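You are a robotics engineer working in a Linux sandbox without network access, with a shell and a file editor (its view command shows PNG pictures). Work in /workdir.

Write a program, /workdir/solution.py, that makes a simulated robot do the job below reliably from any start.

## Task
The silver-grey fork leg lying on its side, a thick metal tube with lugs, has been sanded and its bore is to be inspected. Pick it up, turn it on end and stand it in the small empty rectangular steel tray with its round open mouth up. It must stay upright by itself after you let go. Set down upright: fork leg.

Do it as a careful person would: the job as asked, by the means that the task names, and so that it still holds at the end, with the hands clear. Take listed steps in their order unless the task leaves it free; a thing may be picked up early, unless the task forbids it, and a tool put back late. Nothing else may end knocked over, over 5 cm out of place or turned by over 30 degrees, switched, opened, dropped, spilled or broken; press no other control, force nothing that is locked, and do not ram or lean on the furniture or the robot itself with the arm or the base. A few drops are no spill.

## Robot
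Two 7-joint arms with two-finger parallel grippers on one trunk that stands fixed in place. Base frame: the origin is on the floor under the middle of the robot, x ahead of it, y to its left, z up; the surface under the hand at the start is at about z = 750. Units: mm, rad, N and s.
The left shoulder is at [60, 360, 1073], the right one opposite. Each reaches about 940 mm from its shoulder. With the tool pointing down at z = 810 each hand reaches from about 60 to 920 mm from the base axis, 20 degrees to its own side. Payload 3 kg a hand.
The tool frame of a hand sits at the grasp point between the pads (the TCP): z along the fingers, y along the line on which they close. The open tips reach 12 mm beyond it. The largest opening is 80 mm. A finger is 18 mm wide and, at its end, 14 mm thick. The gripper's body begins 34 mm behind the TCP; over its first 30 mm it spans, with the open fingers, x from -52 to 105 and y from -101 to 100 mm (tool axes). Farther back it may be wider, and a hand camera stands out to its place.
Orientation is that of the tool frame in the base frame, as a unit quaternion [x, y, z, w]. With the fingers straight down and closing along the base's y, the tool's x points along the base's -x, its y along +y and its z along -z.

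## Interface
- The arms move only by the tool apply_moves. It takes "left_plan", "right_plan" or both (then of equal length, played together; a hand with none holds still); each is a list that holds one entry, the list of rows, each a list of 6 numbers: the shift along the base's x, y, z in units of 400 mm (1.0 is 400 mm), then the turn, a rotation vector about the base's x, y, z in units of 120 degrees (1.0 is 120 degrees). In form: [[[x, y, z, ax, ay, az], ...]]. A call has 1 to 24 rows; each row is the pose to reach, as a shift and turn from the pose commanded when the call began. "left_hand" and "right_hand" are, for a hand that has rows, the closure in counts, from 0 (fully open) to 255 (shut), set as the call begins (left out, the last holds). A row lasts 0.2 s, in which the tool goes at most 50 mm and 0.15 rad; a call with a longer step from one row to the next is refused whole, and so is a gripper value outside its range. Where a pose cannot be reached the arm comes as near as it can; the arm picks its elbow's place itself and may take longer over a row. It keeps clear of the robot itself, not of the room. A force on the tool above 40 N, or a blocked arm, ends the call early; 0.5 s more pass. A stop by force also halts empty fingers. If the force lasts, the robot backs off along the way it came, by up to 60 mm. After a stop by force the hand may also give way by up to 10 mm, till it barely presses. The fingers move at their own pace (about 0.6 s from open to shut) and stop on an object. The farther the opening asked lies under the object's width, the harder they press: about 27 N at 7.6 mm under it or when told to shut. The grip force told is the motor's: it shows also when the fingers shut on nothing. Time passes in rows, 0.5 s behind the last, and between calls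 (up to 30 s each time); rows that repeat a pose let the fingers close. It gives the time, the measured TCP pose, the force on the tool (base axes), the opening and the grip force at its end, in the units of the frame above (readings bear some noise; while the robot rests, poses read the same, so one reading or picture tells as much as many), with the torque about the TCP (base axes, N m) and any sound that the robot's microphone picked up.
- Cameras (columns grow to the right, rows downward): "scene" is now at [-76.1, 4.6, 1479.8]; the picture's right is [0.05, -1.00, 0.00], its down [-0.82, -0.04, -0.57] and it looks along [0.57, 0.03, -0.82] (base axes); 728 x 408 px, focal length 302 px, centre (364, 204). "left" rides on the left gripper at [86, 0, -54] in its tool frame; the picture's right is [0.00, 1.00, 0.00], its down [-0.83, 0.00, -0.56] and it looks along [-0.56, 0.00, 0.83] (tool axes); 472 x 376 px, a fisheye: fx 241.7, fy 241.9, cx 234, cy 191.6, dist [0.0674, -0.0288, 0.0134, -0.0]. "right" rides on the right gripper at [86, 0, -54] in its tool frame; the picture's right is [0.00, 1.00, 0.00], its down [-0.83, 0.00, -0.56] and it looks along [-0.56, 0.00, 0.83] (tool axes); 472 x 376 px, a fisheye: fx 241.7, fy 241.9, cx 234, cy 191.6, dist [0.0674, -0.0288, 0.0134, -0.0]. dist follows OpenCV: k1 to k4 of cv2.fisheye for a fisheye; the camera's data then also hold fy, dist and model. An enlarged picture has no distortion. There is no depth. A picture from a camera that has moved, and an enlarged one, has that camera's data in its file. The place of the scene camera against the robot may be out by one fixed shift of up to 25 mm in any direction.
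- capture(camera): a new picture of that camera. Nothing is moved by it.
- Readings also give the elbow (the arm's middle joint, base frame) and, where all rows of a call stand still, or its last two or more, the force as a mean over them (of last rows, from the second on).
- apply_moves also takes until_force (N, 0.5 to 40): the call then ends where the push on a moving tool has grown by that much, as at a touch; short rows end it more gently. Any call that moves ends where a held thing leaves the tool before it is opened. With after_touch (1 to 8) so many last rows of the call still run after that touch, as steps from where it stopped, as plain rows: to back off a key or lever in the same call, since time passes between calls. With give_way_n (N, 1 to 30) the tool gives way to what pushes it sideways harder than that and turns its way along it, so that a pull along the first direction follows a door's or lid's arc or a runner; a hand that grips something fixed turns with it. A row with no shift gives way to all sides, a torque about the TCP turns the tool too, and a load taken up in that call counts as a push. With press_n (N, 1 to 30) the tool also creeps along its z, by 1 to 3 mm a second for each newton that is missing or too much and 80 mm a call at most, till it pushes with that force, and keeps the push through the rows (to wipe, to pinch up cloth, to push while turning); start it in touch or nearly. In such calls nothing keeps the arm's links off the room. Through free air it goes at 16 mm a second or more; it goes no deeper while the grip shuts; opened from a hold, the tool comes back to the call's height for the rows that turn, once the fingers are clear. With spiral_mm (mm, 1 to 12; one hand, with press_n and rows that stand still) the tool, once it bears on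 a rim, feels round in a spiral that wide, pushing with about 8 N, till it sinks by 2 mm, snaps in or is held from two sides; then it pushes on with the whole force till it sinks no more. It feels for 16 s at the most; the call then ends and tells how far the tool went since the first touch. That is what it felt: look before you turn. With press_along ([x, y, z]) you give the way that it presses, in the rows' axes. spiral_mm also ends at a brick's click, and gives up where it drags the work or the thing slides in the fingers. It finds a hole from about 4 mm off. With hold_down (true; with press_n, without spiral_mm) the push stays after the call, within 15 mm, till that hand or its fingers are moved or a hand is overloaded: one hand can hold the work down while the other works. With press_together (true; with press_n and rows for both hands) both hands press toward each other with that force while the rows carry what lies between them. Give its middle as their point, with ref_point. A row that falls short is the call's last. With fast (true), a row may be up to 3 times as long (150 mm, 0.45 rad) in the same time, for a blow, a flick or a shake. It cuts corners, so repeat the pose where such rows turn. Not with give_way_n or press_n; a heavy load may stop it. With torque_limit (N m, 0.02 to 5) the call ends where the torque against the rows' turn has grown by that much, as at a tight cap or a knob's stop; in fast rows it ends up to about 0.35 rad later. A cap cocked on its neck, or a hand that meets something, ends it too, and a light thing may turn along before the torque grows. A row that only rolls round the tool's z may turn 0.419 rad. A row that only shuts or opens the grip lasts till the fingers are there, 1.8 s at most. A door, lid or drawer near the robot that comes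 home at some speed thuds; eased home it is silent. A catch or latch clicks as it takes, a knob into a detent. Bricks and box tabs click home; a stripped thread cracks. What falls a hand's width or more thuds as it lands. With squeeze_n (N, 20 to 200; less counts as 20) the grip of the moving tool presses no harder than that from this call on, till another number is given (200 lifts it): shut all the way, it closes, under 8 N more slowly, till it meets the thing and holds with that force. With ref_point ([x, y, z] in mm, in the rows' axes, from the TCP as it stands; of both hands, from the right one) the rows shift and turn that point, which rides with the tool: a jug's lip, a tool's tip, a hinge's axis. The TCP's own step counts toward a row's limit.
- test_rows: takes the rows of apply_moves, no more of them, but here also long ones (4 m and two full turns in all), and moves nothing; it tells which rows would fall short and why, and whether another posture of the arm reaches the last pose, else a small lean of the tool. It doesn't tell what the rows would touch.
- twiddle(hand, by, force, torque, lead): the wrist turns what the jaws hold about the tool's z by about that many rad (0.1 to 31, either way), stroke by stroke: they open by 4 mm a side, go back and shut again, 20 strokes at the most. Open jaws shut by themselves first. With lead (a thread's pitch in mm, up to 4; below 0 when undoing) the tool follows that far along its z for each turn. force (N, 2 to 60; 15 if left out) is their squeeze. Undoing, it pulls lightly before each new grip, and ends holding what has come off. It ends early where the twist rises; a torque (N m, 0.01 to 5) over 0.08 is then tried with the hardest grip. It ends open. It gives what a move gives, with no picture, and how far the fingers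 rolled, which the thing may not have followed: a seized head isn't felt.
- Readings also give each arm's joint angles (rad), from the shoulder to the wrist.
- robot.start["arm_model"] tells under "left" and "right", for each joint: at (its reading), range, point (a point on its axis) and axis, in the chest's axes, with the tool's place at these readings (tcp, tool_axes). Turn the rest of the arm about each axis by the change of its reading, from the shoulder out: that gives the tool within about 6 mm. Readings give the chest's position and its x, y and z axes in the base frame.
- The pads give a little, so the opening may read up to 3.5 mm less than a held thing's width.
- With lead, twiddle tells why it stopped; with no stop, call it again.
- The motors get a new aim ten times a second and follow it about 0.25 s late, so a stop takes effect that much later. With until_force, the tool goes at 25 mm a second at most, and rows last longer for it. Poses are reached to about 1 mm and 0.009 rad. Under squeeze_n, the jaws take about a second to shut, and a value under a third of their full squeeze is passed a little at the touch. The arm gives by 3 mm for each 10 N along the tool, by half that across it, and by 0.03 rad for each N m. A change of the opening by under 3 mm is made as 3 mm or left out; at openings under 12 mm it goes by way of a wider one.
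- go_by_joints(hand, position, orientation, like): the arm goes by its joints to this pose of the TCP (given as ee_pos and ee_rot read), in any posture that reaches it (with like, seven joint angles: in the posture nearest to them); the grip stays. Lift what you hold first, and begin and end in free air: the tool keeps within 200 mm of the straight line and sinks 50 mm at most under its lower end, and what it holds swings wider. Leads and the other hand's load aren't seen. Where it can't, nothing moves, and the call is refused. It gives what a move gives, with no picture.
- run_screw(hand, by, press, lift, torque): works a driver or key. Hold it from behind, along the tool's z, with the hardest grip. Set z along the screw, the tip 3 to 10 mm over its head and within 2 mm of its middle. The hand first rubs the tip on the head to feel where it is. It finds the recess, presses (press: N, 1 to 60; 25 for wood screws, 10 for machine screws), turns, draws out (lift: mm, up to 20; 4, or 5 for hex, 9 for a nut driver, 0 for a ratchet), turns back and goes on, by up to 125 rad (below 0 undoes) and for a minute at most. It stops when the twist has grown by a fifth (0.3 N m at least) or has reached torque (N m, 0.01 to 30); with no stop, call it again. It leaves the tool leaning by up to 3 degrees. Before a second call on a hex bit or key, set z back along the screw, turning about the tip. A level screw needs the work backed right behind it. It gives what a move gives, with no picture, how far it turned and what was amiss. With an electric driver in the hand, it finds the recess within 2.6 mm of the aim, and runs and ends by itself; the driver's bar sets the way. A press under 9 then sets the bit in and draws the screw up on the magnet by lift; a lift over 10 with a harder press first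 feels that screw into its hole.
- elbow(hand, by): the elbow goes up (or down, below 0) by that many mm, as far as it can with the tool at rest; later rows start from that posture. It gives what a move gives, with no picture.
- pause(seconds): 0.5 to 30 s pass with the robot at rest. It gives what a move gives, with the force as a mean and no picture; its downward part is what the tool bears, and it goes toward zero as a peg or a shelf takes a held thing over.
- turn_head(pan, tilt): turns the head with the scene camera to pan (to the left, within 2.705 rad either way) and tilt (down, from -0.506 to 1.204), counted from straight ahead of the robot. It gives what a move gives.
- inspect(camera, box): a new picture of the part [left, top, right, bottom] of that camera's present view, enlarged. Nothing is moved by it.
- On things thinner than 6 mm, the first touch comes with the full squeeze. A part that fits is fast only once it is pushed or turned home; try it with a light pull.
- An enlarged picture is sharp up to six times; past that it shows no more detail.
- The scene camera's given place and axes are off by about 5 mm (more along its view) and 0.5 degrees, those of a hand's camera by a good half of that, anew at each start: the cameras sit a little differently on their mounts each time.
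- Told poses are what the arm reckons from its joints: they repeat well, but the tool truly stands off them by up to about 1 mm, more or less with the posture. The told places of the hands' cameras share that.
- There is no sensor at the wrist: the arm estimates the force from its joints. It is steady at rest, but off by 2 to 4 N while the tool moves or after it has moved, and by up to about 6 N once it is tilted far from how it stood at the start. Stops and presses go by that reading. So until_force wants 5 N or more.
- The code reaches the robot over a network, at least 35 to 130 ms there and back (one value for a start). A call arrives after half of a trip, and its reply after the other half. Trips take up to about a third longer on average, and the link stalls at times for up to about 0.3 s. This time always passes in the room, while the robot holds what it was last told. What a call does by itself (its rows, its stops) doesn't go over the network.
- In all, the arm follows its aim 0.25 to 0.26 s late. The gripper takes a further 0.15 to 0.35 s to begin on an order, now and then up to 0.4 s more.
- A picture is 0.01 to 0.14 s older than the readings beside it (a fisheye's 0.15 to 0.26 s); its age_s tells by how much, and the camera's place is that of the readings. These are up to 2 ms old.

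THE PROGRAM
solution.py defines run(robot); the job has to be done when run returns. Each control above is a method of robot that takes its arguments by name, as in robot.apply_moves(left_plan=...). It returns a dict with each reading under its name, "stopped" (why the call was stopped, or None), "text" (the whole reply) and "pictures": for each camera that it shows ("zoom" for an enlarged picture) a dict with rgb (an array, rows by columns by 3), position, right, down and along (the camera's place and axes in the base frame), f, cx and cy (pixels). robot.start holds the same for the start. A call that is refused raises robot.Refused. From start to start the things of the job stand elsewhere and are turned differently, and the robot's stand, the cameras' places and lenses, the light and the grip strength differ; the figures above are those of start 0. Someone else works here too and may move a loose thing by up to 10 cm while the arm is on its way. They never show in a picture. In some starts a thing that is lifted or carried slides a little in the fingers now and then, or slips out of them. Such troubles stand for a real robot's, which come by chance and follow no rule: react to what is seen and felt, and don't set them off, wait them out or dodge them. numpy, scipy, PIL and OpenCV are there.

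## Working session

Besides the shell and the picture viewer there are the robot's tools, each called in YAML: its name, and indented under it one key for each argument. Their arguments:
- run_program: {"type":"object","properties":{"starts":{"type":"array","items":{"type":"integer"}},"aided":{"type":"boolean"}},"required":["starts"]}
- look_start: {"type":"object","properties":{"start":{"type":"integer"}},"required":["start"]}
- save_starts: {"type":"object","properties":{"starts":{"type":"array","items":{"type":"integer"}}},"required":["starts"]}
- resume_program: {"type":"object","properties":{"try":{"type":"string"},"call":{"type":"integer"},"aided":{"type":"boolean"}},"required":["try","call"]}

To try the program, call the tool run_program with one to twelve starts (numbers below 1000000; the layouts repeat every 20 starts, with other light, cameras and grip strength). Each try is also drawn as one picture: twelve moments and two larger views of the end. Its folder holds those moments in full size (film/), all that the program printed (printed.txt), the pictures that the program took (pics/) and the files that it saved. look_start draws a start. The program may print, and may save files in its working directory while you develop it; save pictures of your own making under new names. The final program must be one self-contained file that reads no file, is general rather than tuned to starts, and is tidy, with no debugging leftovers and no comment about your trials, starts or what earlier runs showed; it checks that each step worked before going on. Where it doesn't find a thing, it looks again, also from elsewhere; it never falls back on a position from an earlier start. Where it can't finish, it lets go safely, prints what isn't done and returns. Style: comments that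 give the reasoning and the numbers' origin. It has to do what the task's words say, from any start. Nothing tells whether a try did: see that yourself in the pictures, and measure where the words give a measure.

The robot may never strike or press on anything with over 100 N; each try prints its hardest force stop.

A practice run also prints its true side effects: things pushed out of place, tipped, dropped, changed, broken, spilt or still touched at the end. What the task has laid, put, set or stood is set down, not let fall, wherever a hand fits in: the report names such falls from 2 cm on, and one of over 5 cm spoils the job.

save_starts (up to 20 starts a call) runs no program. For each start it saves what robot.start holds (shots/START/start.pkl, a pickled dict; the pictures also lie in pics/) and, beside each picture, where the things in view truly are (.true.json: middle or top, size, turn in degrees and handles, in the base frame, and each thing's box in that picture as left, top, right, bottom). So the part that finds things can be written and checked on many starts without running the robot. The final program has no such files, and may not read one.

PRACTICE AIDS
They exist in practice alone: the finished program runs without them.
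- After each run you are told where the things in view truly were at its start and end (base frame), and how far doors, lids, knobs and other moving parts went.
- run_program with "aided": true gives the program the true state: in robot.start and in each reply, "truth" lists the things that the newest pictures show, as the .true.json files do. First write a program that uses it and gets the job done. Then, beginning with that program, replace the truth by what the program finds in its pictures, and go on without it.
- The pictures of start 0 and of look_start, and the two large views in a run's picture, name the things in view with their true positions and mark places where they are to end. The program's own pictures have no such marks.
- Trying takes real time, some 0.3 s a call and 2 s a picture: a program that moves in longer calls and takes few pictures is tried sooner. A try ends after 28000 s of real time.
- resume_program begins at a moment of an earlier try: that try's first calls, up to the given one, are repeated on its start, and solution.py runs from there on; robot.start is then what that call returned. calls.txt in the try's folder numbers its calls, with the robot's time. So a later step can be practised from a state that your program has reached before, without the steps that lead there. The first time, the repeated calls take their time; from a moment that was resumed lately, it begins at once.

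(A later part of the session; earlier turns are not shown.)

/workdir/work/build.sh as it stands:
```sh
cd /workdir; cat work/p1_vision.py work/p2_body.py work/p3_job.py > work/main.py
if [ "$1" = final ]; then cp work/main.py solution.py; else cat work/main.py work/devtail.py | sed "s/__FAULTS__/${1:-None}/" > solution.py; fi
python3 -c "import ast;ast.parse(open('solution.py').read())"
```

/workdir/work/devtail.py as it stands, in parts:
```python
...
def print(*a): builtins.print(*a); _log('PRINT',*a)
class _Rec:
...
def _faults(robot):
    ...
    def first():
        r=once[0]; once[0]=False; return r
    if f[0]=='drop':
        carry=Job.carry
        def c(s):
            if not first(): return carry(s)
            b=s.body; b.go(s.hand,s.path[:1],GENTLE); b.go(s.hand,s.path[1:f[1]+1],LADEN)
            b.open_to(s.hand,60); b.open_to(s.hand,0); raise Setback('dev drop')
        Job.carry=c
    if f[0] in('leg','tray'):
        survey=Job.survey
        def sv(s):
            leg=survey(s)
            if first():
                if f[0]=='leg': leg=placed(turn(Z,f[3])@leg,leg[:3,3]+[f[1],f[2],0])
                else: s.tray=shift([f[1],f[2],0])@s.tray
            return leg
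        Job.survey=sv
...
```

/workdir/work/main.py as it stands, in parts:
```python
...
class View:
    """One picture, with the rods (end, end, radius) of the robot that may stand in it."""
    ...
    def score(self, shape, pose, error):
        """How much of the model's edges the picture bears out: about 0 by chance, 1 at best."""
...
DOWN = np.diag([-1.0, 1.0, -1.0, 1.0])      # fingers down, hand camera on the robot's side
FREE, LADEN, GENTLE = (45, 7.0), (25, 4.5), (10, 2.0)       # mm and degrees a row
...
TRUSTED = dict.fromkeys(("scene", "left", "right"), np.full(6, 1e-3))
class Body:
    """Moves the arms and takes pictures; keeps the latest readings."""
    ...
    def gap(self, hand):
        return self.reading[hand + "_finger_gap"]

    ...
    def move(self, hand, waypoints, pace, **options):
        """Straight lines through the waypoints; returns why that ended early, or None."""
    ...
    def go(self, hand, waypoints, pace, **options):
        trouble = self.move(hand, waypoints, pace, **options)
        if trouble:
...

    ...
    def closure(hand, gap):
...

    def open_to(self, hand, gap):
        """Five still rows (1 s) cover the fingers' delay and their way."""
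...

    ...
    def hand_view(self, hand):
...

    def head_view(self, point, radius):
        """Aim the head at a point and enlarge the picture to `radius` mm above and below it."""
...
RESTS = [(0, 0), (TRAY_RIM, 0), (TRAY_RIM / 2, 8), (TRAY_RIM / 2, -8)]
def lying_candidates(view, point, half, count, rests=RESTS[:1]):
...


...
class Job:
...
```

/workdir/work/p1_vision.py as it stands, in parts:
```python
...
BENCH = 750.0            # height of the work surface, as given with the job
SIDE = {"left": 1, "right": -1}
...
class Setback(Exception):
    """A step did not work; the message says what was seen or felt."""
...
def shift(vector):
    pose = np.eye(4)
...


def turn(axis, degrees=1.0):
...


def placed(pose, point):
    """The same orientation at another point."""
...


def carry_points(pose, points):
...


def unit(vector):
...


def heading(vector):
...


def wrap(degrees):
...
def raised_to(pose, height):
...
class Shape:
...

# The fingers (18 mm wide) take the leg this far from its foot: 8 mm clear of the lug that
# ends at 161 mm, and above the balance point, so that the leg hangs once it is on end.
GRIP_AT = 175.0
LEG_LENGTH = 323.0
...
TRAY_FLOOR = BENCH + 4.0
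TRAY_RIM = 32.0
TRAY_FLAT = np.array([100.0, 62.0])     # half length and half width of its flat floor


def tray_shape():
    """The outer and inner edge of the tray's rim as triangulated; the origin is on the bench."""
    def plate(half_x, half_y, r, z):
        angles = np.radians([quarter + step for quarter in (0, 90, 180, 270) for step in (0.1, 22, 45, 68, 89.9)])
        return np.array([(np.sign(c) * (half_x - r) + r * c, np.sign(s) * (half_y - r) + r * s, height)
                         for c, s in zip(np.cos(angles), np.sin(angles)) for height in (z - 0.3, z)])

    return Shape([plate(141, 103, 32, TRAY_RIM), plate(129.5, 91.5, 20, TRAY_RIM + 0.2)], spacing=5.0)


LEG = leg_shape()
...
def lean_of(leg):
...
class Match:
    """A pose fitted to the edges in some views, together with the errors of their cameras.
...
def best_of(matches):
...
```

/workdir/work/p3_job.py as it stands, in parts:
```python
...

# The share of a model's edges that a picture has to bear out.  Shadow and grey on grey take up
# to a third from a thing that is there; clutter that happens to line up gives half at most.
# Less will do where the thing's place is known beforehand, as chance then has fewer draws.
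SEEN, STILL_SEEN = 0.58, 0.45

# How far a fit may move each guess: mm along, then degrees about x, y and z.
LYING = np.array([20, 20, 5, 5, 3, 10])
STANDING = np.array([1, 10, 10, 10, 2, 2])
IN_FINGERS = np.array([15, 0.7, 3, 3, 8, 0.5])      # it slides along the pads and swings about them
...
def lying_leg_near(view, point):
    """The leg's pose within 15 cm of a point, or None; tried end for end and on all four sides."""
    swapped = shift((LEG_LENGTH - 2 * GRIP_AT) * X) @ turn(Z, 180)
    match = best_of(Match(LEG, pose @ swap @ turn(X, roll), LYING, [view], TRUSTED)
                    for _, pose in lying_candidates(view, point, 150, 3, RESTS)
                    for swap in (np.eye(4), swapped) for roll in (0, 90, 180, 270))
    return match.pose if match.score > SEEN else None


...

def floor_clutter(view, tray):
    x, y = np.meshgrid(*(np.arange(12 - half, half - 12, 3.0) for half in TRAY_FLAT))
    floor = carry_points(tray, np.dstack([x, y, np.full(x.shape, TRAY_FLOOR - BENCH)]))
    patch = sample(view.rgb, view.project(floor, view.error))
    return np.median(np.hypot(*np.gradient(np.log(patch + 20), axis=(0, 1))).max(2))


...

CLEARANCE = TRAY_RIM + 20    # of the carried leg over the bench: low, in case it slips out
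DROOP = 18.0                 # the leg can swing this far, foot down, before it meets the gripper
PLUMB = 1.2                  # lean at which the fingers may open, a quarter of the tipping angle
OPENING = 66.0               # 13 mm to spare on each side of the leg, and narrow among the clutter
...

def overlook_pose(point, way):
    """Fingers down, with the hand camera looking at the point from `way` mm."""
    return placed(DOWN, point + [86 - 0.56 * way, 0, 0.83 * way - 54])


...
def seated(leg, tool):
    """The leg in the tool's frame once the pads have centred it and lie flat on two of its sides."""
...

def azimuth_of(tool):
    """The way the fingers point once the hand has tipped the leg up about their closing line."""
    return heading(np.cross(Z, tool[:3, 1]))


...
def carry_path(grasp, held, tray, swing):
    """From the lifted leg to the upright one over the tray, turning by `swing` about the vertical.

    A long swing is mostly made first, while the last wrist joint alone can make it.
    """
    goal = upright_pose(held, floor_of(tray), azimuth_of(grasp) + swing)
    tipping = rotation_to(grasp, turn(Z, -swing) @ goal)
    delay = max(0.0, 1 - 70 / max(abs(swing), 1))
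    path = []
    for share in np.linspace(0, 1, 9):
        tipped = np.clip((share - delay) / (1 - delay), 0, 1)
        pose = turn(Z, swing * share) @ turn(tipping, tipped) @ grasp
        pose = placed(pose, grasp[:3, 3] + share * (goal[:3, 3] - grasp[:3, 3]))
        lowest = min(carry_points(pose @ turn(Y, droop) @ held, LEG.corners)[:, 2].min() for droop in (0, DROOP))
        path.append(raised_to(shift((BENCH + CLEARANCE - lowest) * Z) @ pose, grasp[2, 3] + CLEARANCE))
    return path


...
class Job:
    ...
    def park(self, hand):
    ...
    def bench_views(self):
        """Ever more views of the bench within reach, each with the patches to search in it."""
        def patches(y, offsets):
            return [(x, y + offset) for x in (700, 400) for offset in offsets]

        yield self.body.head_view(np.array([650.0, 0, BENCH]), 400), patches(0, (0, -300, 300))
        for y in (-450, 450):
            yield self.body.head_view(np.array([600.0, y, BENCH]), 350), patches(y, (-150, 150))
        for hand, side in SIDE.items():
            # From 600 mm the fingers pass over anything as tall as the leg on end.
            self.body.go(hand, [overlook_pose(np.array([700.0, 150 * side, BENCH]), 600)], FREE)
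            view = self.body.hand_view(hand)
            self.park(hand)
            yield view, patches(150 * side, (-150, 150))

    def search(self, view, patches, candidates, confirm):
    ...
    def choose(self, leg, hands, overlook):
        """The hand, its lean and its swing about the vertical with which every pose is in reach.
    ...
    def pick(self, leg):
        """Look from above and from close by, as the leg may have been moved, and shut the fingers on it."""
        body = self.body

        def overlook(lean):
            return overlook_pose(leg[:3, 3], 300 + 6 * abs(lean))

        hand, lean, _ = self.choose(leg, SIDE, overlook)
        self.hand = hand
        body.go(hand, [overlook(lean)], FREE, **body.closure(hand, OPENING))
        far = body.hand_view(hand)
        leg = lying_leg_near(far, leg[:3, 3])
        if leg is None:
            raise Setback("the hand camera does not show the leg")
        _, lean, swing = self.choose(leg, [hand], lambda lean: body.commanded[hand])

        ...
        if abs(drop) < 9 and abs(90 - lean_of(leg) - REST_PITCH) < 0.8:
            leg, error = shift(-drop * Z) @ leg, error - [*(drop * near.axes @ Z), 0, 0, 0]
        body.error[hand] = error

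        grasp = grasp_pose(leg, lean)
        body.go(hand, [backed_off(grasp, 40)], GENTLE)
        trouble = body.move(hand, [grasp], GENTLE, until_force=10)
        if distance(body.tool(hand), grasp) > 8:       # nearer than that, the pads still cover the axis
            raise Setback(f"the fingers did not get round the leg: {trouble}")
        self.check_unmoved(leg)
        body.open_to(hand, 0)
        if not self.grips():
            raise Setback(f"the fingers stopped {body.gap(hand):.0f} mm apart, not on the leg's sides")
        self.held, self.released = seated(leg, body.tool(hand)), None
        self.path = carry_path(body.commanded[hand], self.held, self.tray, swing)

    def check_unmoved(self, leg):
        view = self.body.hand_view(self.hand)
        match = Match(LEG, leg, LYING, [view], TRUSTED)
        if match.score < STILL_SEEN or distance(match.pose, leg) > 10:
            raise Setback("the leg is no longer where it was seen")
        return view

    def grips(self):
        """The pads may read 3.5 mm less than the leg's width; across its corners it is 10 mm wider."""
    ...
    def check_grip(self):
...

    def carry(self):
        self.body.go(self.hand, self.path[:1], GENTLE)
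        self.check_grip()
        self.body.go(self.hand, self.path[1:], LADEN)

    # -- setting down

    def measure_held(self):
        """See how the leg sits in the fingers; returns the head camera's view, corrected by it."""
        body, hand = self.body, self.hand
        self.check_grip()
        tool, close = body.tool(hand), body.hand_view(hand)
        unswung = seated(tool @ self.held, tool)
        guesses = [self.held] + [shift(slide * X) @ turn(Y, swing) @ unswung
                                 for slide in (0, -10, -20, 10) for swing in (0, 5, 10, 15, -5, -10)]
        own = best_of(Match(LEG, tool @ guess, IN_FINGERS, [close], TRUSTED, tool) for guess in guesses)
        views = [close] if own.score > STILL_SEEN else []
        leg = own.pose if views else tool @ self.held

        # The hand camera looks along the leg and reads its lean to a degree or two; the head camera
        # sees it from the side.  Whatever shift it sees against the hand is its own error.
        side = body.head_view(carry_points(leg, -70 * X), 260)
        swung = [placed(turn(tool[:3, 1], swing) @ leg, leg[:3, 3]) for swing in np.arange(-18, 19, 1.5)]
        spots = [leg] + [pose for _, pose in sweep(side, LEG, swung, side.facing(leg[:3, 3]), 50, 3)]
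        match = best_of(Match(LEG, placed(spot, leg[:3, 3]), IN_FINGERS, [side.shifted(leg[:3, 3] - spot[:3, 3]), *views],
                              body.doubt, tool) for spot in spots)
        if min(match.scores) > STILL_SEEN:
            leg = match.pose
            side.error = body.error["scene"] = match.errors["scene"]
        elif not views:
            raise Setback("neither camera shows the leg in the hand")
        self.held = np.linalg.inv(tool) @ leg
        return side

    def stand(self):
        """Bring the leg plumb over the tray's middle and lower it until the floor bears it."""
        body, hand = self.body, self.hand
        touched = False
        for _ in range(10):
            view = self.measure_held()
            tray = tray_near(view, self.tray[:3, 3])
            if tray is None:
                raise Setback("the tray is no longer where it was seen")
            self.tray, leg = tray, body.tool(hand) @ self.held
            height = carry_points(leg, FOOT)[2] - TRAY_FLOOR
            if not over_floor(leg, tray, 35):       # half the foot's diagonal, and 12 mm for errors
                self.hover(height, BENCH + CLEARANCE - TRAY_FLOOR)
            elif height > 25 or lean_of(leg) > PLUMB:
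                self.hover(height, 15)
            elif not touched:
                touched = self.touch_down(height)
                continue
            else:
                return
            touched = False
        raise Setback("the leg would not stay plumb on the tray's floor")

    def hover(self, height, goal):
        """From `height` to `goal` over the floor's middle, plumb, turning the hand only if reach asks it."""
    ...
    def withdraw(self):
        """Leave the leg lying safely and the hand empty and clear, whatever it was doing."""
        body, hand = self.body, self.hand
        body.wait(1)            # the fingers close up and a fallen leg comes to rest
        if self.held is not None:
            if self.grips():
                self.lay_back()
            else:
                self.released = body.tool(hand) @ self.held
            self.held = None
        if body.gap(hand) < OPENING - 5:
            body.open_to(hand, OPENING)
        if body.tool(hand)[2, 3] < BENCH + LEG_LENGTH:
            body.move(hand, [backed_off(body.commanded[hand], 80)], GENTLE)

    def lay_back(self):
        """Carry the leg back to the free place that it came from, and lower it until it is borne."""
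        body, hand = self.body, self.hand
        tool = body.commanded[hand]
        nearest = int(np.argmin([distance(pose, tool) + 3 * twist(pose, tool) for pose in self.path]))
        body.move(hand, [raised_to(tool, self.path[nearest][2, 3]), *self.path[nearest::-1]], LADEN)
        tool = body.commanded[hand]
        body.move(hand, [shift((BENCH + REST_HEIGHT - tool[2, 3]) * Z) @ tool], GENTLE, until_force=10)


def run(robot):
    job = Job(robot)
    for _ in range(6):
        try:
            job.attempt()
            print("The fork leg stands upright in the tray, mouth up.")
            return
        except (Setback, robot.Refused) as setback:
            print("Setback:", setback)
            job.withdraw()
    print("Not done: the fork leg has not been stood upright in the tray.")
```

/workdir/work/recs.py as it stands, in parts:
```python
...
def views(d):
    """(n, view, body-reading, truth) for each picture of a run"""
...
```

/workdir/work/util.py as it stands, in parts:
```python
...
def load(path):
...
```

View /workdir/start0/pics/000_scene.png

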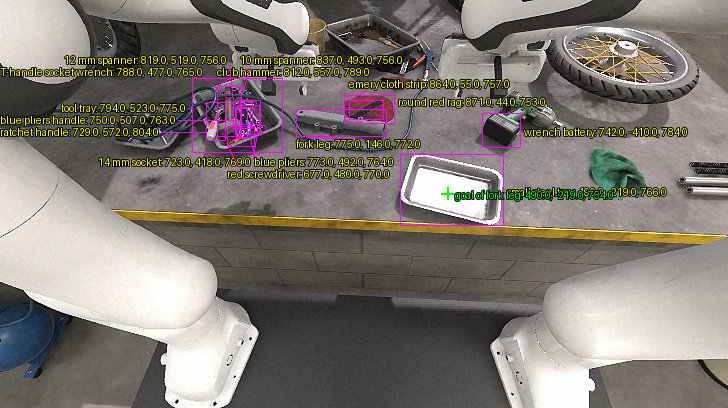

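```bash
cd /workdir/work && ls; ls .. ; ls ../runs 2>/dev/null | tail -50; cat t8.py; cat recs.py; cat dbg.py; cat lg.sh
```

```text
a.png
b.png
ba.py
build.sh
dbg.py
devtail.py
exp_grip.py
fall0.pkl
lg.sh
m0.png
m1.png
m2.png
m3.png
m4.png
main.py
mont.py
p1_old.txt
p1_vision.py
p2_body.py
p2_old.txt
p3_job.py
p3_old.txt
recs.py
shape.py
t1.py
t2.py
t3.py
t4.py
t5.py
t6.py
t7.py
t8.py
util.py
vis0.py
pics
runs
shots
solution.py
start0
work
002_start0
003_start0
004_start0
005_start0
006_start0
006_start1
006_start2
006_start3
006_start4
006_start5
007_start0
008_start1
008_start2
008_start3
008_start4
008_start5
008_start6
008_start7
008_start8
009_start10
009_start11
009_start12
009_start13
009_start14
009_start15
009_start16
009_start17
009_start18
009_start19
009_start9
010_start0
010_start1
010_start3
010_start4
010_start5
010_start6
010_start7
010_start8
011_start1
011_start19
011_start4
from recs import *
from dbg import *
import time
vs=list(pickle.load(open('fall0.pkl','rb')))
W=views('../runs/010_start6'); k=[k for k in sorted(W) if k>28]; 
print([(n,W[n][0].camera) for n in k[:4]])
tests=[(v,np.array([653,-136,781])) for v in vs]+[(W[k[2]][0],np.array([755,121,797])),(W[58][0],np.array([755,121,797]))]
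swapped = shift((LEG_LENGTH - 2 * GRIP_AT) * X) @ turn(Z, 180)
ims=[]
for v,p in tests:
    for name,rests,rolls,slack in [('a',RESTS,range(0,360,30),[20,20,8,10,3,10]),('b',[(0,0),(8,-3),(8,3),(32,0),(16,8),(16,-8),(25,14)],range(0,360,30),[20,20,8,10,3,10])]:
        t=time.time(); c=lying_candidates(v,p+[10,-20,0],150,3,rests)
        ms=[Match(LEG,q@s@turn(X,r),np.array(slack),[v],TRUSTED) for _,q in c for s in (np.eye(4),swapped) for r in rolls]
        ms.sort(key=lambda m:-m.score); m=ms[0]; m2=Match(LEG,m.pose,np.array(slack),[v],TRUSTED)
        print(v.camera,name,[(round(s,2),q[:3,3].round().tolist()) for s,q in c[:2]],'%.2f %.2f'%(m.score,m2.score),(carry_points(m2.pose,[-13.5,0,0])-p).round(),'lean %.0f roll %.0f'%(lean_of(m2.pose),heading(m2.pose[2,2:0:-1])),'%.0fs'%(time.time()-t))
    ims.append(overlay(v,LEG,m2.pose)[:376,:600])
mont(ims,3,'a.png')
import pickle,glob
from main import *
class Fake:
    def __init__(s,st): s.start=st
def views(d):
    """(n, view, body-reading, truth) for each picture of a run"""
    R=pickle.load(open(d+'/rec.pkl','rb')); b=Body(Fake(R[0][2])); out={}
    for n,(name,kw,r) in enumerate(R):
        if 'left_ee_pos' in r: b.reading=r
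        if name in('capture','inspect'):
            cam=kw['camera']; p=r['pictures']['zoom' if name=='inspect' else cam]
            tr={t['name']:t for t in r.get('truth',[]) if 'centre' in t}
            out[n]=(View(cam,p,b.rods(cam),np.zeros(6)),{h:b.tool(h) for h in SIDE},tr)
    return out
import cv2, numpy as np
from PIL import Image
def overlay(view,shape,pose,error=None,col=(0,255,0),im=None):
    im=view.rgb.astype(np.uint8).copy() if im is None else im
    for p in view.outline(shape,pose,view.error if error is None else error)[1]:
        x,y=np.round(p).astype(int); im[y,x]=col
    return im
def mont(ims,cols,out):
    w=max(i.shape[1] for i in ims); h=max(i.shape[0] for i in ims)
    im=Image.new('RGB',(w*cols,h*((len(ims)+cols-1)//cols)))
    for k,i in enumerate(ims): im.paste(Image.fromarray(i),((k%cols)*w,(k//cols)*h))
    im.save(out)
# compact log
grep -v -e ' inspect ' -e ' capture ' -e 'every row is in reach' /workdir/runs/$1/log.txt | sed -E "s/ q \[[^]]*\] ez [0-9.]+//; s/ TRAY \[([0-9.-]+), ([0-9.-]+),.*/ T \1 \2/; s/\.0([], ])/\1/g; s/\{'(scene|left|right)': \[.*//; s/ +/ /g" | cut -c1-190
```

```bash
cd /workdir/work && sh build.sh && nproc && cat > t9.py <<'EOF'
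from recs import *
from dbg import *
import time
from multiprocessing import Pool
vs=list(pickle.load(open('fall0.pkl','rb')))
W=views('../runs/010_start6'); k=[k for k in sorted(W) if k>28]
tests=[(v,np.array([653,-136,781])) for v in vs]+[(W[k[2]][0],np.array([755,121,797])),(W[58][0],np.array([755,121,797]))]
swapped = shift((LEG_LENGTH - 2 * GRIP_AT) * X) @ turn(Z, 180)
def f(i):
    v,p=tests[i]; out=[]
    t=time.time(); c=lying_candidates(v,p+[10,-20,0],150,12,RESTS); t1=time.time()-t
    slack=np.array([20,20,8,10,3,10])
    for s,q in c:
        m=best_of([Match(LEG,q@sw@turn(X,r),slack,[v],TRUSTED) for sw in (np.eye(4),swapped) for r in range(0,360,30)])
        out.append('  %.2f %s -> %.2f %s lean %.0f roll %.0f'%(s,(q[:3,3]-p).round(),m.score,(carry_points(m.pose,[-13.5,0,0])-p).round(),lean_of(m.pose),heading(m.pose[2,2:0:-1])))
    return v.camera+' sweep %.1fs total %.1fs\n'%(t1,time.time()-t)+'\n'.join(out)
with Pool(4) as P:
    for r in P.map(f,range(len(tests))): print(r)
EOF
OMP_NUM_THREADS=1 python3 t9.py; cat exp_grip.py | head -60
```

```text
2
scene sweep 3.5s total 41.7s
  0.37 [-87. -39.  23.] -> 0.49 [-92. -49.  27.] lean 87 roll 7
  0.36 [-81. -18.  23.] -> 0.49 [-99. -30.  37.] lean 85 roll 29
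  0.33 [-75.   6.  23.] -> 0.47 [-81.  -6.  23.] lean 92 roll -145
  0.33 [-93. -60.  23.] -> 0.43 [-104.  -68.   30.] lean 88 roll 31
  0.32 [-66. -33.   7.] -> 0.46 [-79. -41.  18.] lean 96 roll 7
  0.32 [-75. -69.   7.] -> 0.44 [-83. -80.  11.] lean 96 roll 6
  0.31 [-60. -12.   7.] -> 0.47 [-73. -22.  16.] lean 98 roll 9
  0.30 [-45. -30.  23.] -> 0.49 [-40. -43.  15.] lean 94 roll 156
  0.29 [-96.  -3.  23.] -> 0.49 [-88. -18.  12.] lean 89 roll -148
  0.29 [-33.   3.   7.] -> 0.50 [-28.  -9.  -1.] lean 86 roll 118
  0.29 [-102.  -24.   23.] -> 0.49 [-94. -43.  14.] lean 89 roll 30
  0.29 [-48. -75.   7.] -> 0.51 [-58. -87.  14.] lean 89 roll -55
left sweep 3.8s total 38.8s
  0.35 [-51. -21.   7.] -> 0.51 [-54. -34.  -0.] lean 92 roll 37
  0.34 [-60.  -3.  23.] -> 0.53 [-57. -13.   8.] lean 85 roll 28
  0.34 [  0. -15.  -9.] -> 0.67 [-2. -0. -1.] lean 92 roll -21
  0.34 [-33.  45.   7.] -> 0.41 [-35.  35.  11.] lean 97 roll 29
  0.34 [-42.   9.   7.] -> 0.47 [-44.  -3.  -1.] lean 94 roll 37
  0.33 [-30. -12.  -9.] -> 0.42 [-35. -23.   2.] lean 88 roll 123
  0.32 [-72. -21.  23.] -> 0.51 [-73. -34.  12.] lean 87 roll 68
  0.32 [-54.  27.  23.] -> 0.41 [-52.  14.  15.] lean 88 roll 54
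  0.32 [-12.   9.   7.] -> 0.49 [-17.  23.  22.] lean 76 roll 86
  0.32 [-27.  66.   7.] -> 0.38 [-32.  53.  15.] lean 98 roll 28
  0.32 [-18.  30.  -9.] -> 0.43 [-17.  18. -16.] lean 90 roll 88
  0.31 [-39. -45.  -9.] -> 0.43 [-39. -58.  -6.] lean 88 roll 123
left sweep 3.9s total 39.3s
  0.40 [  0. -21.  -9.] -> 0.66 [ 0. -4. -6.] lean 92 roll -20
  0.36 [-15.  -6.   7.] -> 0.65 [-4. -0. -0.] lean 93 roll -20
  0.34 [-36.  -3.   7.] -> 0.52 [-38.  13.  20.] lean 95 roll -120
  0.34 [-54. -72.   7.] -> 0.51 [-49. -65.   9.] lean 76 roll 128
  0.34 [-42. -24.   7.] -> 0.52 [-42.  -7.  19.] lean 99 roll -122
  0.34 [-6. 12. -9.] -> 0.59 [ -5.  -4. -21.] lean 98 roll 70
  0.34 [-21.  72.   7.] -> 0.52 [-32.  74.  30.] lean 97 roll -128
  0.34 [-27.  48.   7.] -> 0.49 [-32.  32.  18.] lean 97 roll 59
  0.34 [-45. -45.   7.] -> 0.52 [-36. -39.   1.] lean 80 roll 121
  0.34 [-48. -96.  -9.] -> 0.52 [-36. -92. -20.] lean 84 roll 98
  0.33 [-30.  24.   7.] -> 0.51 [-35.  11.  15.] lean 97 roll 58
  0.33 [ -57. -114.    7.] -> 0.51 [-59. -89.  14.] lean 85 roll 124
scene sweep 3.2s total 41.5s
  0.27 [ 78. 129.  -9.] -> 0.45 [ 98. 144. -41.] lean 75 roll 124
  0.27 [141. -48. -25.] -> 0.50 [140. -63. -21.] lean 92 roll 60
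  0.26 [ 24. 129.   7.] -> 0.45 [ 36. 139. -16.] lean 88 roll -66
  0.26 [ 57. 129.  -9.] -> 0.40 [ 71. 140. -29.] lean 79 roll -56
  0.26 [141. -69. -25.] -> 0.49 [143. -79. -25.] lean 89 roll -120
  0.25 [102. -51.   7.] -> 0.48 [ 87. -62.  22.] lean 97 roll 153
  0.25 [105. -75.   7.] -> 0.46 [ 94. -92.  18.] lean 94 roll 157
  0.25 [114.   6.  -9.] -> 0.51 [111.  -9.  -7.] lean 101 roll 149
  0.25 [156. -18.   7.] -> 0.41 [153. -32.   7.] lean 89 roll -6
  0.24 [105. -12.   7.] -> 0.43 [ 92. -26.  15.] lean 90 roll 148
  0.24 [120. -39.  -9.] -> 0.48 [114. -51.  -2.] lean 85 roll 151
  0.24 [ 117. -111.    7.] -> 0.47 [112. -98.  12.] lean 97 roll -134
left sweep 3.1s total 19.5s
  0.27 [117. -30. -25.] -> 0.55 [121. -18. -24.] lean 90 roll -41
  0.26 [-51.  15. -25.] -> 0.41 [-37.  24. -26.] lean 94 roll 125
  0.26 [129. -51. -25.] -> 0.49 [119. -62. -14.] lean 95 roll -33
  0.26 [117.   3.  -9.] -> 0.54 [114. -13.  -7.] lean 97 roll 152
  0.25 [ 84. 129. -25.] -> 0.46 [ 97. 140. -45.] lean 83 roll -57
  0.25 [ 99. -51.   7.] -> 0.50 [ 86. -65.  15.] lean 95 roll 144
  0.25 [  9. -15. -25.] -> 0.57 [ 14.  -1. -15.] lean 88 roll -54
  0.25 [ 27.   9. -25.] -> 0.58 [ 14.  -2. -13.] lean 89 roll 127
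  0.25 [111. 129. -25.] -> 0.32 [112. 134. -39.] lean 91 roll -72
  0.24 [159.  18.   7.] -> 0.60 [163.  -0.   3.] lean 90 roll -139
  0.24 [138.  -6.  -9.] -> 0.56 [153. -15. -20.] lean 97 roll 151
  0.24 [150. -36. -25.] -> 0.50 [144. -19. -22.] lean 90 roll -39

def run(robot):
    job=Job(robot); b=job.body; out=[]
    job.park('left'); job.park('right')
    def L():
        t=[t for t in b.robot.capture(camera='left')['truth'] if t['name']=='fork leg' and 'centre' in t]
        return t[0]
    b.go('left',[overlook_pose(np.array([770,130,772.]),300)],FREE,left_hand=45)
    for at,deep in [(179,0),(173,0),(179,5),(173,5),(179,0),(173,0),(179,5),(173,5)]:
        far=b.hand_view('left'); t=L()
        leg=lying_leg_near(far,np.array(t['centre']))
        if leg is None: print('lost'); break
        leg=placed(leg,np.array(t['centre'])+16.5*leg[:3,0])
        g=grasp_pose(leg,0)@shift([at-178,0,deep])
        b.move('left',[backed_off(g,130),backed_off(g,40)],FREE); s0=b.move('left',[g],GENTLE,until_force=10)
        b.open_to('left',0); line=f"at {at} deep {deep} {s0 and 'BLOCKED'} F {b.reading['left_grip_force']} gap {b.gap('left')}:"
        def rel():
            t=L(); p=carry_points(np.linalg.inv(b.tool('left')),t['centre']); return f" ({p[0]:.0f},{p[2]:.0f},{90-t['tilt']})"
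        line+=rel()
        for h in (30,100,60):
            s=b.move('left',[shift(h*Z)@g],GENTLE); line+=rel()+('LOST' if s else '')
            if s: break
        if not s: b.move('left',[g],GENTLE,until_force=10)
        b.open_to('left',66); print(line)
        b.move('left',[backed_off(g,130),overlook_pose(leg[:3,3],300)],FREE)
```

```bash
cd /workdir/work && cp p3_job.py p3_old2.txt && python3 - <<'EOF'
import re
s=open('p1_vision.py').read()
s=s.replace("this far from its foot: 8 mm clear","this far from its foot: 5 mm clear")
open('p1_vision.py','w').write(s)

s=open('p3_job.py').read()
def rep(a,b):
    global s
    assert s.count(a)==1,a
    s=s.replace(a,b)
rep('''# The share of a model's edges that a picture has to bear out.  Shadow and grey on grey take up
# to a third from a thing that is there; clutter that happens to line up gives half at most.
# Less will do where the thing's place is known beforehand, as chance then has fewer draws.
SEEN, STILL_SEEN = 0.58, 0.45
''','''# The share of a model's edges that a picture has to bear out.  Shadow and grey on grey take up
# to a third from a thing that is there; clutter that happens to line up gives a little over half.
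# Less will do where the thing's place is known beforehand, as chance then has fewer draws.
PLAINLY_SEEN, SEEN, STILL_SEEN = 0.7, 0.6, 0.45
''')
rep('''LYING = np.array([20, 20, 5, 5, 3, 10])''','''LYING = np.array([20, 20, 6, 10, 3, 10])''')
rep('''    """The leg's pose within 15 cm of a point, or None; tried end for end and on all four sides."""
    swapped = shift((LEG_LENGTH - 2 * GRIP_AT) * X) @ turn(Z, 180)
    match = best_of(Match(LEG, pose @ swap @ turn(X, roll), LYING, [view], TRUSTED)
                    for _, pose in lying_candidates(view, point, 150, 3, RESTS)
                    for swap in (np.eye(4), swapped) for roll in (0, 90, 180, 270))
    return match.pose if match.score > SEEN else None
''','''    """The leg's pose within 15 cm of a point, or None.

    Each candidate is tried end for end and on its four sides; failing that, propped at any roll.
    """
    swapped = shift((LEG_LENGTH - 2 * GRIP_AT) * X) @ turn(Z, 180)
    spots = lying_candidates(view, point, 150, 5, RESTS)
    for count, step in ((3, 90), (5, 30)):
        match = best_of(Match(LEG, pose @ swap @ turn(X, roll), LYING, [view], TRUSTED)
                        for _, pose in spots[:count] for swap in (np.eye(4), swapped) for roll in range(0, 360, step))
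        if match.score > PLAINLY_SEEN:
            break
    return match.pose if match.score > SEEN else None


def held_leg(view, tool, held):
    """The leg's pose as its hand's camera shows it, or None; `held` is how it last sat in the tool.

    Its long edges tell how it has swung and sunk toward the fingertips, then its lugs how far it has slid.
    """
    def fit(guesses):
        return best_of(Match(LEG, guess, IN_FINGERS, [view], TRUSTED, tool) for guess in guesses)

    square = seated(tool @ held, tool)
    match = fit([tool @ held] + [tool @ shift(sink * Z) @ turn(Y, swing) @ square
                                 for sink in (0, 12, 24) for swing in range(-10, 16, 5)])
    match = fit(match.pose @ shift(slide * X) for slide in (0, 12, -12, -24, -36))
    return match.pose if match.score > STILL_SEEN else None
''')
rep('''def floor_clutter(view, tray):
''','''def floor_clutter(view, tray):
    """How much the brightness of a tray's floor changes over 3 mm: 3 % on bare steel, 20 % under tools."""
''')
rep('''CLEARANCE = TRAY_RIM + 20    # of the carried leg over the bench: low, in case it slips out
DROOP = 18.0                 # the leg can swing this far, foot down, before it meets the gripper
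''','''CLEARANCE = TRAY_RIM + 10    # of the carried leg over the bench: low, in case it slips out
DROOP = 18.0                 # the leg can swing this far, foot down, before it meets the gripper
SLIDE = 30.0                 # room for it to slide foot first through the fingers
''')
rep('''def overlook_pose(point, way):
    """Fingers down, with the hand camera looking at the point from `way` mm."""
    return placed(DOWN, point + [86 - 0.56 * way, 0, 0.83 * way - 54])
''','''def overlook_pose(point, way, bearing=0):
    """Fingers down, with the hand camera looking at the point from `way` mm along `bearing`."""
    return shift(point) @ turn(Z, bearing) @ shift([86 - 0.56 * way, 0, 0.83 * way - 54]) @ DOWN
''')
rep('''def azimuth_of(tool):''','''def depth_in_fingers(held):
    """How far beyond the grasp point the leg's axis passes between the pads."""
    return held[2, 3] - held[0, 3] * held[2, 0] / held[0, 0]


def azimuth_of(tool):''')
rep('''        lowest = min(carry_points(pose @ turn(Y, droop) @ held, LEG.corners)[:, 2].min() for droop in (0, DROOP))
''','''        lowest = min(carry_points(pose @ turn(Y, droop) @ held, LEG.corners - SLIDE * X)[:, 2].min()
                     for droop in (0, DROOP))
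''')
rep('''        yield self.body.head_view(np.array([650.0, 0, BENCH]), 400), patches(0, (0, -300, 300))
        for y in (-450, 450):
            yield self.body.head_view(np.array([600.0, y, BENCH]), 350), patches(y, (-150, 150))
        for hand, side in SIDE.items():
            # From 600 mm the fingers pass over anything as tall as the leg on end.
            self.body.go(hand, [overlook_pose(np.array([700.0, 150 * side, BENCH]), 600)], FREE)
            view = self.body.hand_view(hand)
            self.park(hand)
            yield view, patches(150 * side, (-150, 150))
''','''        def from_hand(hand, point):
            # From 500 mm the fingers pass over anything as tall as the leg on end.
            self.body.go(hand, [overlook_pose(point, 500)], FREE)
            view = self.body.hand_view(hand)
            self.park(hand)
            return view

        if self.released is not None:       # the leg is most likely near where it left the fingers
            spot = np.array([*self.released[:2, 3], BENCH])
            yield self.body.head_view(spot, 300), [spot]
            yield from_hand(self.hand, spot), [spot]
        yield self.body.head_view(np.array([650.0, 0, BENCH]), 400), patches(0, (0, -300, 300))
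        for y in (-450, 450):
            yield self.body.head_view(np.array([600.0, y, BENCH]), 350), patches(y, (-150, 150))
        for hand, side in SIDE.items():
            yield from_hand(hand, np.array([650.0, 150 * side, BENCH])), patches(150 * side, (-150, 150))
''')
rep('''        def overlook(lean):
            return overlook_pose(leg[:3, 3], 300 + 6 * abs(lean))

        hand, lean, _ = self.choose(leg, SIDE, overlook)
        self.hand = hand
        body.go(hand, [overlook(lean)], FREE, **body.closure(hand, OPENING))
        far = body.hand_view(hand)
        leg = lying_leg_near(far, leg[:3, 3])
        if leg is None:
            raise Setback("the hand camera does not show the leg")
''','''        spot = leg[:3, 3]

        def overlook(lean, bearing=0):
            return overlook_pose(spot, 300 + 6 * abs(lean), bearing)

        hand, lean, _ = self.choose(leg, SIDE, overlook)
        self.hand = hand
        for bearing in (0, -45 * SIDE[hand]):
            body.go(hand, [overlook(lean, bearing)], FREE, **body.closure(hand, OPENING))
            far = body.hand_view(hand)
            leg = lying_leg_near(far, spot)
            if leg is not None:
                break
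        else:
            raise Setback("the hand camera does not show the leg")
''')
rep('''        body = self.body

        spot = leg[:3, 3]
''','''        body, spot = self.body, leg[:3, 3]
''')
rep('''            raise Setback(f"the fingers did not get round the leg: {trouble}")
''','''            self.nudge_from_rim()
            raise Setback(f"the fingers did not get round the leg: {trouble}")
''')
rep('''    def check_unmoved(self, leg):''','''    def nudge_from_rim(self):
        """If a finger has come down on the tray's rim, push the leg away with it to make room."""
        tool = self.body.commanded[self.hand]
        for side in (-1, 1):
            tip = carry_points(np.linalg.inv(self.tray) @ tool, [0, side * (OPENING / 2 + 7), 12])
            if abs(max(abs(tip[:2]) - TRAY_OUTER)) < 30:        # the most that the head camera is out by
                away = -side * 50 * unit(tool[:3, 1] * [1, 1, 0])
                self.body.move(self.hand, [shift(4 * Z) @ tool, shift(4 * Z + away) @ tool], GENTLE, until_force=15)
                return

    def check_unmoved(self, leg):''')
rep('''    def carry(self):
        self.body.go(self.hand, self.path[:1], GENTLE)
        self.check_grip()
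        self.body.go(self.hand, self.path[1:], LADEN)
''','''    def carry(self):
        """Lift the leg, see that it still sits well between the pads, and turn it on end over the tray."""
        body, hand = self.body, self.hand
        body.go(hand, self.path[:1], GENTLE)
        self.check_grip()
        tool = body.tool(hand)
        leg = held_leg(body.hand_view(hand), tool, self.held)
        if leg is not None:
            before, self.held = self.held, np.linalg.inv(tool) @ leg
            if depth_in_fingers(self.held) - depth_in_fingers(before) > 12:     # the pads end there
                raise Setback("the leg has sunk to the fingertips")
        body.go(hand, self.path[1:], LADEN)
''')
rep('''        unswung = seated(tool @ self.held, tool)
        guesses = [self.held] + [shift(slide * X) @ turn(Y, swing) @ unswung
                                 for slide in (0, -10, -20, 10) for swing in (0, 5, 10, 15, -5, -10)]
        own = best_of(Match(LEG, tool @ guess, IN_FINGERS, [close], TRUSTED, tool) for guess in guesses)
        views = [close] if own.score > STILL_SEEN else []
        leg = own.pose if views else tool @ self.held
''','''        leg = held_leg(close, tool, self.held)
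        leg, views = (tool @ self.held, []) if leg is None else (leg, [close])
''')
rep('''self.hover(height, BENCH + CLEARANCE - TRAY_FLOOR)''','''self.hover(height, BENCH + CLEARANCE + SLIDE - TRAY_FLOOR)''')
rep('''            if self.grips():
                self.lay_back()
            else:
                self.released = body.tool(hand) @ self.held
            self.held = None
''','''            if self.grips():
                self.lay_back()
            self.released, self.held = body.tool(hand) @ self.held, None
''')
rep('''        body.move(hand, [raised_to(tool, self.path[nearest][2, 3]), *self.path[nearest::-1]], LADEN)
''','''        if nearest:     # 100 mm higher than it came: the leg can slide that far before its flare catches
            way_back = [shift(100 * Z) @ pose for pose in self.path[nearest::-1]]
            body.move(hand, [raised_to(tool, way_back[0][2, 3]), *way_back], LADEN)
''')
rep("for _ in range(6):\n        try:","for _ in range(8):\n        try:")
open('p3_job.py','w').write(s)

s=open('p1_vision.py').read()
rep('''TRAY_FLAT = np.array([100.0, 62.0])     # half length and half width of its flat floor
''','''TRAY_OUTER = np.array([141.0, 103.0])   # half length and half width of its rim
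TRAY_FLAT = np.array([100.0, 62.0])     # and of its flat floor
''')
rep("plate(141, 103, 32, TRAY_RIM), plate(129.5, 91.5, 20, TRAY_RIM + 0.2)","plate(*TRAY_OUTER, 32, TRAY_RIM), plate(*TRAY_OUTER - 11.5, 20, TRAY_RIM + 0.2)")
open('p1_vision.py','w').write(s)
EOF
sh build.sh && cat > t10.py <<'EOF'
# held_leg against truth on run 011 (pictures with the leg in the left hand)
from recs import *
import time,sys
from multiprocessing import Pool
def f(d):
    out=[]
    R=pickle.load(open(d+'/rec.pkl','rb')); W=views(d); gap={}
    g=80
    for n,(name,kw,r) in enumerate(R):
        if 'left_finger_gap' in r: g=r['left_finger_gap']
        gap[n]=g
    for n,(v,tools,tr) in W.items():
        if v.camera!='left' or not 34<gap[n]<45 or 'fork leg' not in tr: continue
        tool=tools['left']; t=tr['fork leg']; p=carry_points(np.linalg.inv(tool),t['centre'])
        if tool[2,3]<840 and abs(p[2])<10: continue
        t0=time.time(); leg=held_leg(v,tool,turn(X,180))
        if leg is None: out.append(f'{d} {n} None truth {p.round()}'); continue
        h=np.linalg.inv(tool)@leg
        out.append(f"{d[-11:]} {n} truth {p.round()} tilt {t['tilt']} est {carry_points(h,[-13.5,0,0]).round()} lean {lean_of(leg):.0f} depth {depth_in_fingers(h):.1f} {time.time()-t0:.1f}s")
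    return '\n'.join(out)
with Pool(2) as P:
    for r in P.map(f,sorted(glob.glob('../runs/011_*'))): print(r)
EOF
OMP_NUM_THREADS=1 python3 t10.py
```

```text
multiprocessing.pool.RemoteTraceback: 
"""
Traceback (most recent call last):
  File "/workdir/work/t10.py", line 7, in f
    R=pickle.load(open(d+'/rec.pkl','rb')); W=views(d); gap={}
                  ~~~~^^^^^^^^^^^^^^^^^^^
FileNotFoundError: [Errno 2] No such file or directory: '../runs/011_start1/rec.pkl'
"""

The above exception was the direct cause of the following exception:

Traceback (most recent call last):
  File "/workdir/work/t10.py", line 22, in <module>
    for r in P.map(f,sorted(glob.glob('../runs/011_*'))): print(r)
             ~~~~~^^^^^^^^^^^^^^^^^^^^^^^^^^^^^^^^^^^^^^
FileNotFoundError: [Errno 2] No such file or directory: '../runs/011_start1/rec.pkl'
```

```bash
cd /workdir/runs && ls 011_start1 011_start1/pics | head -40; cat 011_start*/printed.txt; head -20 011_start1/calls.txt; ls 011_start1/pics | wc -l; cat 011_start1/pics/$(ls 011_start1/pics | grep json | sed -n 8p)
```

```text
011_start1:
calls.txt
film
film.png
pics
printed.txt
solution.py

011_start1/pics:
000_left.json
000_left.png
000_right.json
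000_right.png
000_scene.json
000_scene.png
005_left.json
005_left.png
006_left.json
006_left.png
012_left.json
012_left.png
014_left.json
014_left.png
016_left.json
016_left.png
019_left.json
019_left.png
024_left.json
024_left.png
025_left.json
025_left.png
030_left.json
030_left.png
033_left.json
033_left.png
035_left.json
035_left.png
037_left.json
037_left.png
043_left.json
at 179 deep 0 None F 25.1 gap 39.0: (-18,0,1) (-18,3,12) (-17,6,16) (-17,6,17)
at 173 deep 0 None F 25.2 gap 39.0: (-12,0,1) (-11,1,4) (-11,2,7) (-11,1,7)
at 179 deep 5 None F 25.5 gap 39.0: (-18,-5,1) (-18,-2,12) (-18,-1,14) (-18,-1,13)
at 173 deep 5 None F 25.4 gap 39.0: (-11,-5,1) (-12,-5,1) (-12,-4,1) (-11,-5,1)
at 179 deep 0 None F 24.6 gap 39.0: (-18,0,1) (-18,3,10) (-17,6,16) (-17,5,16)
at 173 deep 0 None F 25.1 gap 39.0: (-12,0,1) (-12,0,4) (-12,1,4) (-12,1,4)
at 179 deep 5 None F 24.8 gap 39.0: (-18,-5,1) (-18,-1,12) (-18,-1,14) (-18,-0,14)
at 173 deep 5 None F 24.7 gap 39.0: (-12,-5,1) (-12,-3,3) (-12,-2,11) (-12,-2,11)
at 179 deep 0 None F 21.6 gap 39.0: (-17,0,1) (-17,3,12) (-17,5,16) (-17,5,16)
at 173 deep 0 None F 22.1 gap 39.0: (-11,0,1) (-11,0,2) (-10,62,1)LOST
at 179 deep 5 None F 22.1 gap 39.0: (-18,-5,1) (-19,-1,12) (-18,-0,13) (-19,-0,13)
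at 173 deep 5 None F 21.8 gap 39.1: (-13,-5,1) (-14,-5,5) (-13,-4,5) (-13,-4,5)
at 179 deep 0 None F 21.6 gap 39.0: (-18,0,1) (-18,4,12) (-3,100,1)LOST
at 173 deep 0 None F 21.6 gap 39.0: (-11,-0,1) (-11,-0,3) (-11,0,3) (-11,1,3)
at 179 deep 5 None F 21.9 gap 39.0: (-17,-5,1) (-18,-1,12) (-18,-1,14) (-18,1,14)
at 173 deep 5 None F 22.0 gap 39.0: (-11,-5,1) (-11,-4,4) (-11,-4,4) (-11,-3,4)
at 179 deep 0 None F 29.8 gap 38.9: (-17,-1,1) (-18,-1,1) (-18,-0,1) (-18,-0,1)
at 173 deep 0 None F 30.5 gap 38.9: (-11,-0,1) (-12,-0,1) (-12,-0,1) (-11,-1,1)
at 179 deep 5 None F 30.3 gap 38.9: (-17,-5,1) (-17,-4,1) (-17,-5,1) (-18,-5,1)
at 173 deep 5 None F 29.4 gap 38.9: (-12,-5,1) (-12,-5,1) (-12,-5,1) (-11,-5,1)
at 179 deep 0 None F 29.6 gap 38.9: (-18,0,1) (-18,1,1) (-17,0,1) (-18,0,1)
at 173 deep 0 None F 29.5 gap 38.9: (-11,0,1) (-12,1,1) (-11,0,1) (-12,1,1)
at 179 deep 5 None F 30.1 gap 38.9: (-18,-5,1) (-17,-5,2) (-18,-4,1) (-18,-5,1)
at 173 deep 5 None F 29.9 gap 38.9: (-12,-5,1) (-11,24,1) (-10,26,8) (-10,26,10)
1 3.7 s apply_moves
2 6.7 s apply_moves
3 11.2 s apply_moves
4 11.2 s capture
5 11.3 s capture
6 18.4 s apply_moves
7 21.3 s apply_moves
8 23.5 s apply_moves
9 23.5 s capture
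10 24.9 s apply_moves
11 24.9 s capture
12 27.1 s apply_moves
13 27.1 s capture
14 28.7 s apply_moves
15 28.7 s capture
16 31.7 s apply_moves
17 34.0 s apply_moves
18 37.6 s apply_moves
19 37.6 s capture
20 37.7 s capture
102
{"position": [752.0, -4.3, 927.9], "right": [-0.9757, 0.2192, 0.0021], "down": [0.185, 0.8183, 0.5442], "along": [0.1176, 0.5313, -0.839], "f": 241.7, "cx": 234.0, "cy": 191.6, "fy": 241.9, "dist": [0.0674, -0.0288, 0.0134, -0.0], "model": "fisheye", "age_s": 0.19}
```

```bash
cd /workdir/work && cat > t10.py <<'EOF'
from main import *
import json,glob,time,pickle
from PIL import Image
from multiprocessing import Pool
st=pickle.load(open('../shots/0/start.pkl','rb')); b=Body(type('F',(),{'start':st}))
p=st['pictures']['left']; C=np.eye(4); C[:3,:3]=np.array([p['right'],p['down'],p['along']]).T; C[:3,3]=p['position']
M=np.linalg.inv(C)@b.tool('left')
def f(fn):
    p=json.load(open(fn)); p['rgb']=np.array(Image.open(fn[:-4]+'png').convert('RGB'))
    C=np.eye(4); C[:3,:3]=np.array([p['right'],p['down'],p['along']]).T; C[:3,3]=p['position']; tool=C@M
    if not 795<tool[2,3]<880: return None
    finger=39/2+9
    own=[((0, 0, -240), (0, 0, -120), 52), ((0, -72, -62), (0, 72, -62), 30),((0, finger, -30), (0, finger, 3), 11), ((0, -finger, -30), (0, -finger, 3), 11)]
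    v=View('left',p,[(carry_points(tool,a),carry_points(tool,c),r) for a,c,r in own],np.zeros(6))
    t0=time.time(); leg=held_leg(v,tool,turn(X,180))
    if leg is None: return f'{fn[-28:]} z {tool[2,3]:.0f} None'
    h=np.linalg.inv(tool)@leg
    return f"{fn[-28:]} z {tool[2,3]:.0f} est {carry_points(h,[-13.5,0,0]).round()} tilt {90-lean_of(leg):.0f} depth {depth_in_fingers(h):.1f} score {v.score(LEG,leg,v.error):.2f} {time.time()-t0:.1f}s"
with Pool(2) as P:
    fs=sorted(glob.glob('../runs/011_start*/pics/*_left.json')); fs=[x for x in fs if 'start19' in x][-16:]+[x for x in fs if 'start4' in x][-16:]+[x for x in fs if 'start1/' in x][-16:]
    for r in P.map(f,fs):
        if r: print(r)
EOF
OMP_NUM_THREADS=1 python3 t10.py
```

```text
1_start19/pics/099_left.json z 801 est [-8.  4. -0.] tilt 3 depth -0.3 score 0.68 0.9s
1_start19/pics/102_left.json z 871 est [-9.  1. 10.] tilt 10 depth 8.2 score 0.46 0.8s
1_start19/pics/104_left.json z 832 est [-10.  -0.  11.] tilt 10 depth 9.1 score 0.47 0.8s
1_start19/pics/117_left.json z 797 est [-17.  -1.   6.] tilt 14 depth 2.3 score 0.64 0.9s
1_start19/pics/119_left.json z 867 est [-17.  -0.   5.] tilt 16 depth 0.5 score 0.69 0.8s
1_start19/pics/121_left.json z 827 est [-17.  -0.   5.] tilt 16 depth 0.4 score 0.70 0.8s
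1_start19/pics/134_left.json z 797 est [-8.  4. -4.] tilt 5 depth -4.4 score 0.73 0.8s
1_start19/pics/136_left.json z 867 est [-8.  4. -4.] tilt 5 depth -4.6 score 0.73 0.8s
1_start19/pics/138_left.json z 827 est [-8.  4. -4.] tilt 5 depth -4.4 score 0.74 0.8s
11_start4/pics/107_left.json z 802 est [-17.  -0.   4.] tilt 1 depth 3.4 score 0.65 0.8s
11_start4/pics/110_left.json z 872 est [-17.  -0.   4.] tilt 1 depth 3.5 score 0.59 0.8s
11_start4/pics/112_left.json z 832 est [-17.  -0.   4.] tilt 1 depth 3.5 score 0.64 0.8s
11_start4/pics/125_left.json z 797 est [-24.  -0.  -3.] tilt 1 depth -2.6 score 0.70 0.9s
11_start4/pics/127_left.json z 867 est [-24.  -0.  -3.] tilt 0 depth -2.8 score 0.64 0.8s
11_start4/pics/129_left.json z 827 est [-24.  -0.  -3.] tilt 0 depth -2.9 score 0.70 0.8s
11_start4/pics/142_left.json z 796 est [-17.  -0.  27.] tilt 1 depth 27.0 score 0.67 0.9s
11_start4/pics/144_left.json z 868 est [-16.  -0.  29.] tilt 8 depth 26.8 score 0.70 0.9s
11_start4/pics/147_left.json z 828 est [-15.  -0.  29.] tilt 10 depth 26.9 score 0.70 0.8s
11_start1/pics/106_left.json z 802 est [-8.  3. -3.] tilt 4 depth -3.6 score 0.78 0.8s
11_start1/pics/109_left.json z 872 est [-8.  3. -3.] tilt 4 depth -3.8 score 0.76 0.8s
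11_start1/pics/111_left.json z 832 est [-8.  3. -3.] tilt 4 depth -3.6 score 0.78 0.8s
11_start1/pics/124_left.json z 798 est [-16.  -0.  -1.] tilt 10 depth -3.9 score 0.68 0.9s
11_start1/pics/126_left.json z 867 est [-16.  -1.   3.] tilt 16 depth -0.6 score 0.53 0.8s
11_start1/pics/128_left.json z 828 est [-16.  -1.   4.] tilt 16 depth -0.6 score 0.53 0.8s
11_start1/pics/141_left.json z 797 est [-9.  2. -6.] tilt 5 depth -6.6 score 0.73 0.8s
11_start1/pics/143_left.json z 868 est [-10.  -0.  -2.] tilt 10 depth -3.1 score 0.50 0.8s
11_start1/pics/145_left.json z 827 est [-10.  -0.  -2.] tilt 10 depth -3.3 score 0.54 0.8s
```

```bash
cd /workdir/work && python3 - <<'EOF'
s=open('devtail.py').read()
s=s.replace("b.open_to(s.hand,60); b.open_to(s.hand,0); raise Setback('dev drop')","b.open_to(s.hand,80); raise Setback('dev drop')")
s=s.replace("    if f[0] in('leg','tray'):","""    if f[0]=='place':
        carry=Job.carry
        def c(s):
            if not first(): return carry(s)
            b=s.body; b.go(s.hand,s.path[:1],GENTLE); t=b.commanded[s.hand]
            n=s.tray[:3,1]*np.sign(s.tray[:3,1]@(t[:3,3]-s.tray[:3,3])); e=s.tray[:3,0]*np.sign(s.tray[:3,0]@t[:3,0])
            g=placed(turn(Z,wrap(heading(e)-heading(t[:3,0]))+f[2])@t,s.tray[:3,3]+n*f[1]+[0,0,t[2,3]-BENCH])
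            b.go(s.hand,[g],LADEN); b.move(s.hand,[placed(g,np.array([*g[:2,3],BENCH+50]))],GENTLE,until_force=10)
            b.open_to(s.hand,80); raise Setback('dev place')
        Job.carry=c
    if f[0] in('leg','tray'):""")
open('devtail.py','w').write(s)
EOF
sh build.sh
```

```text
(no output)
```

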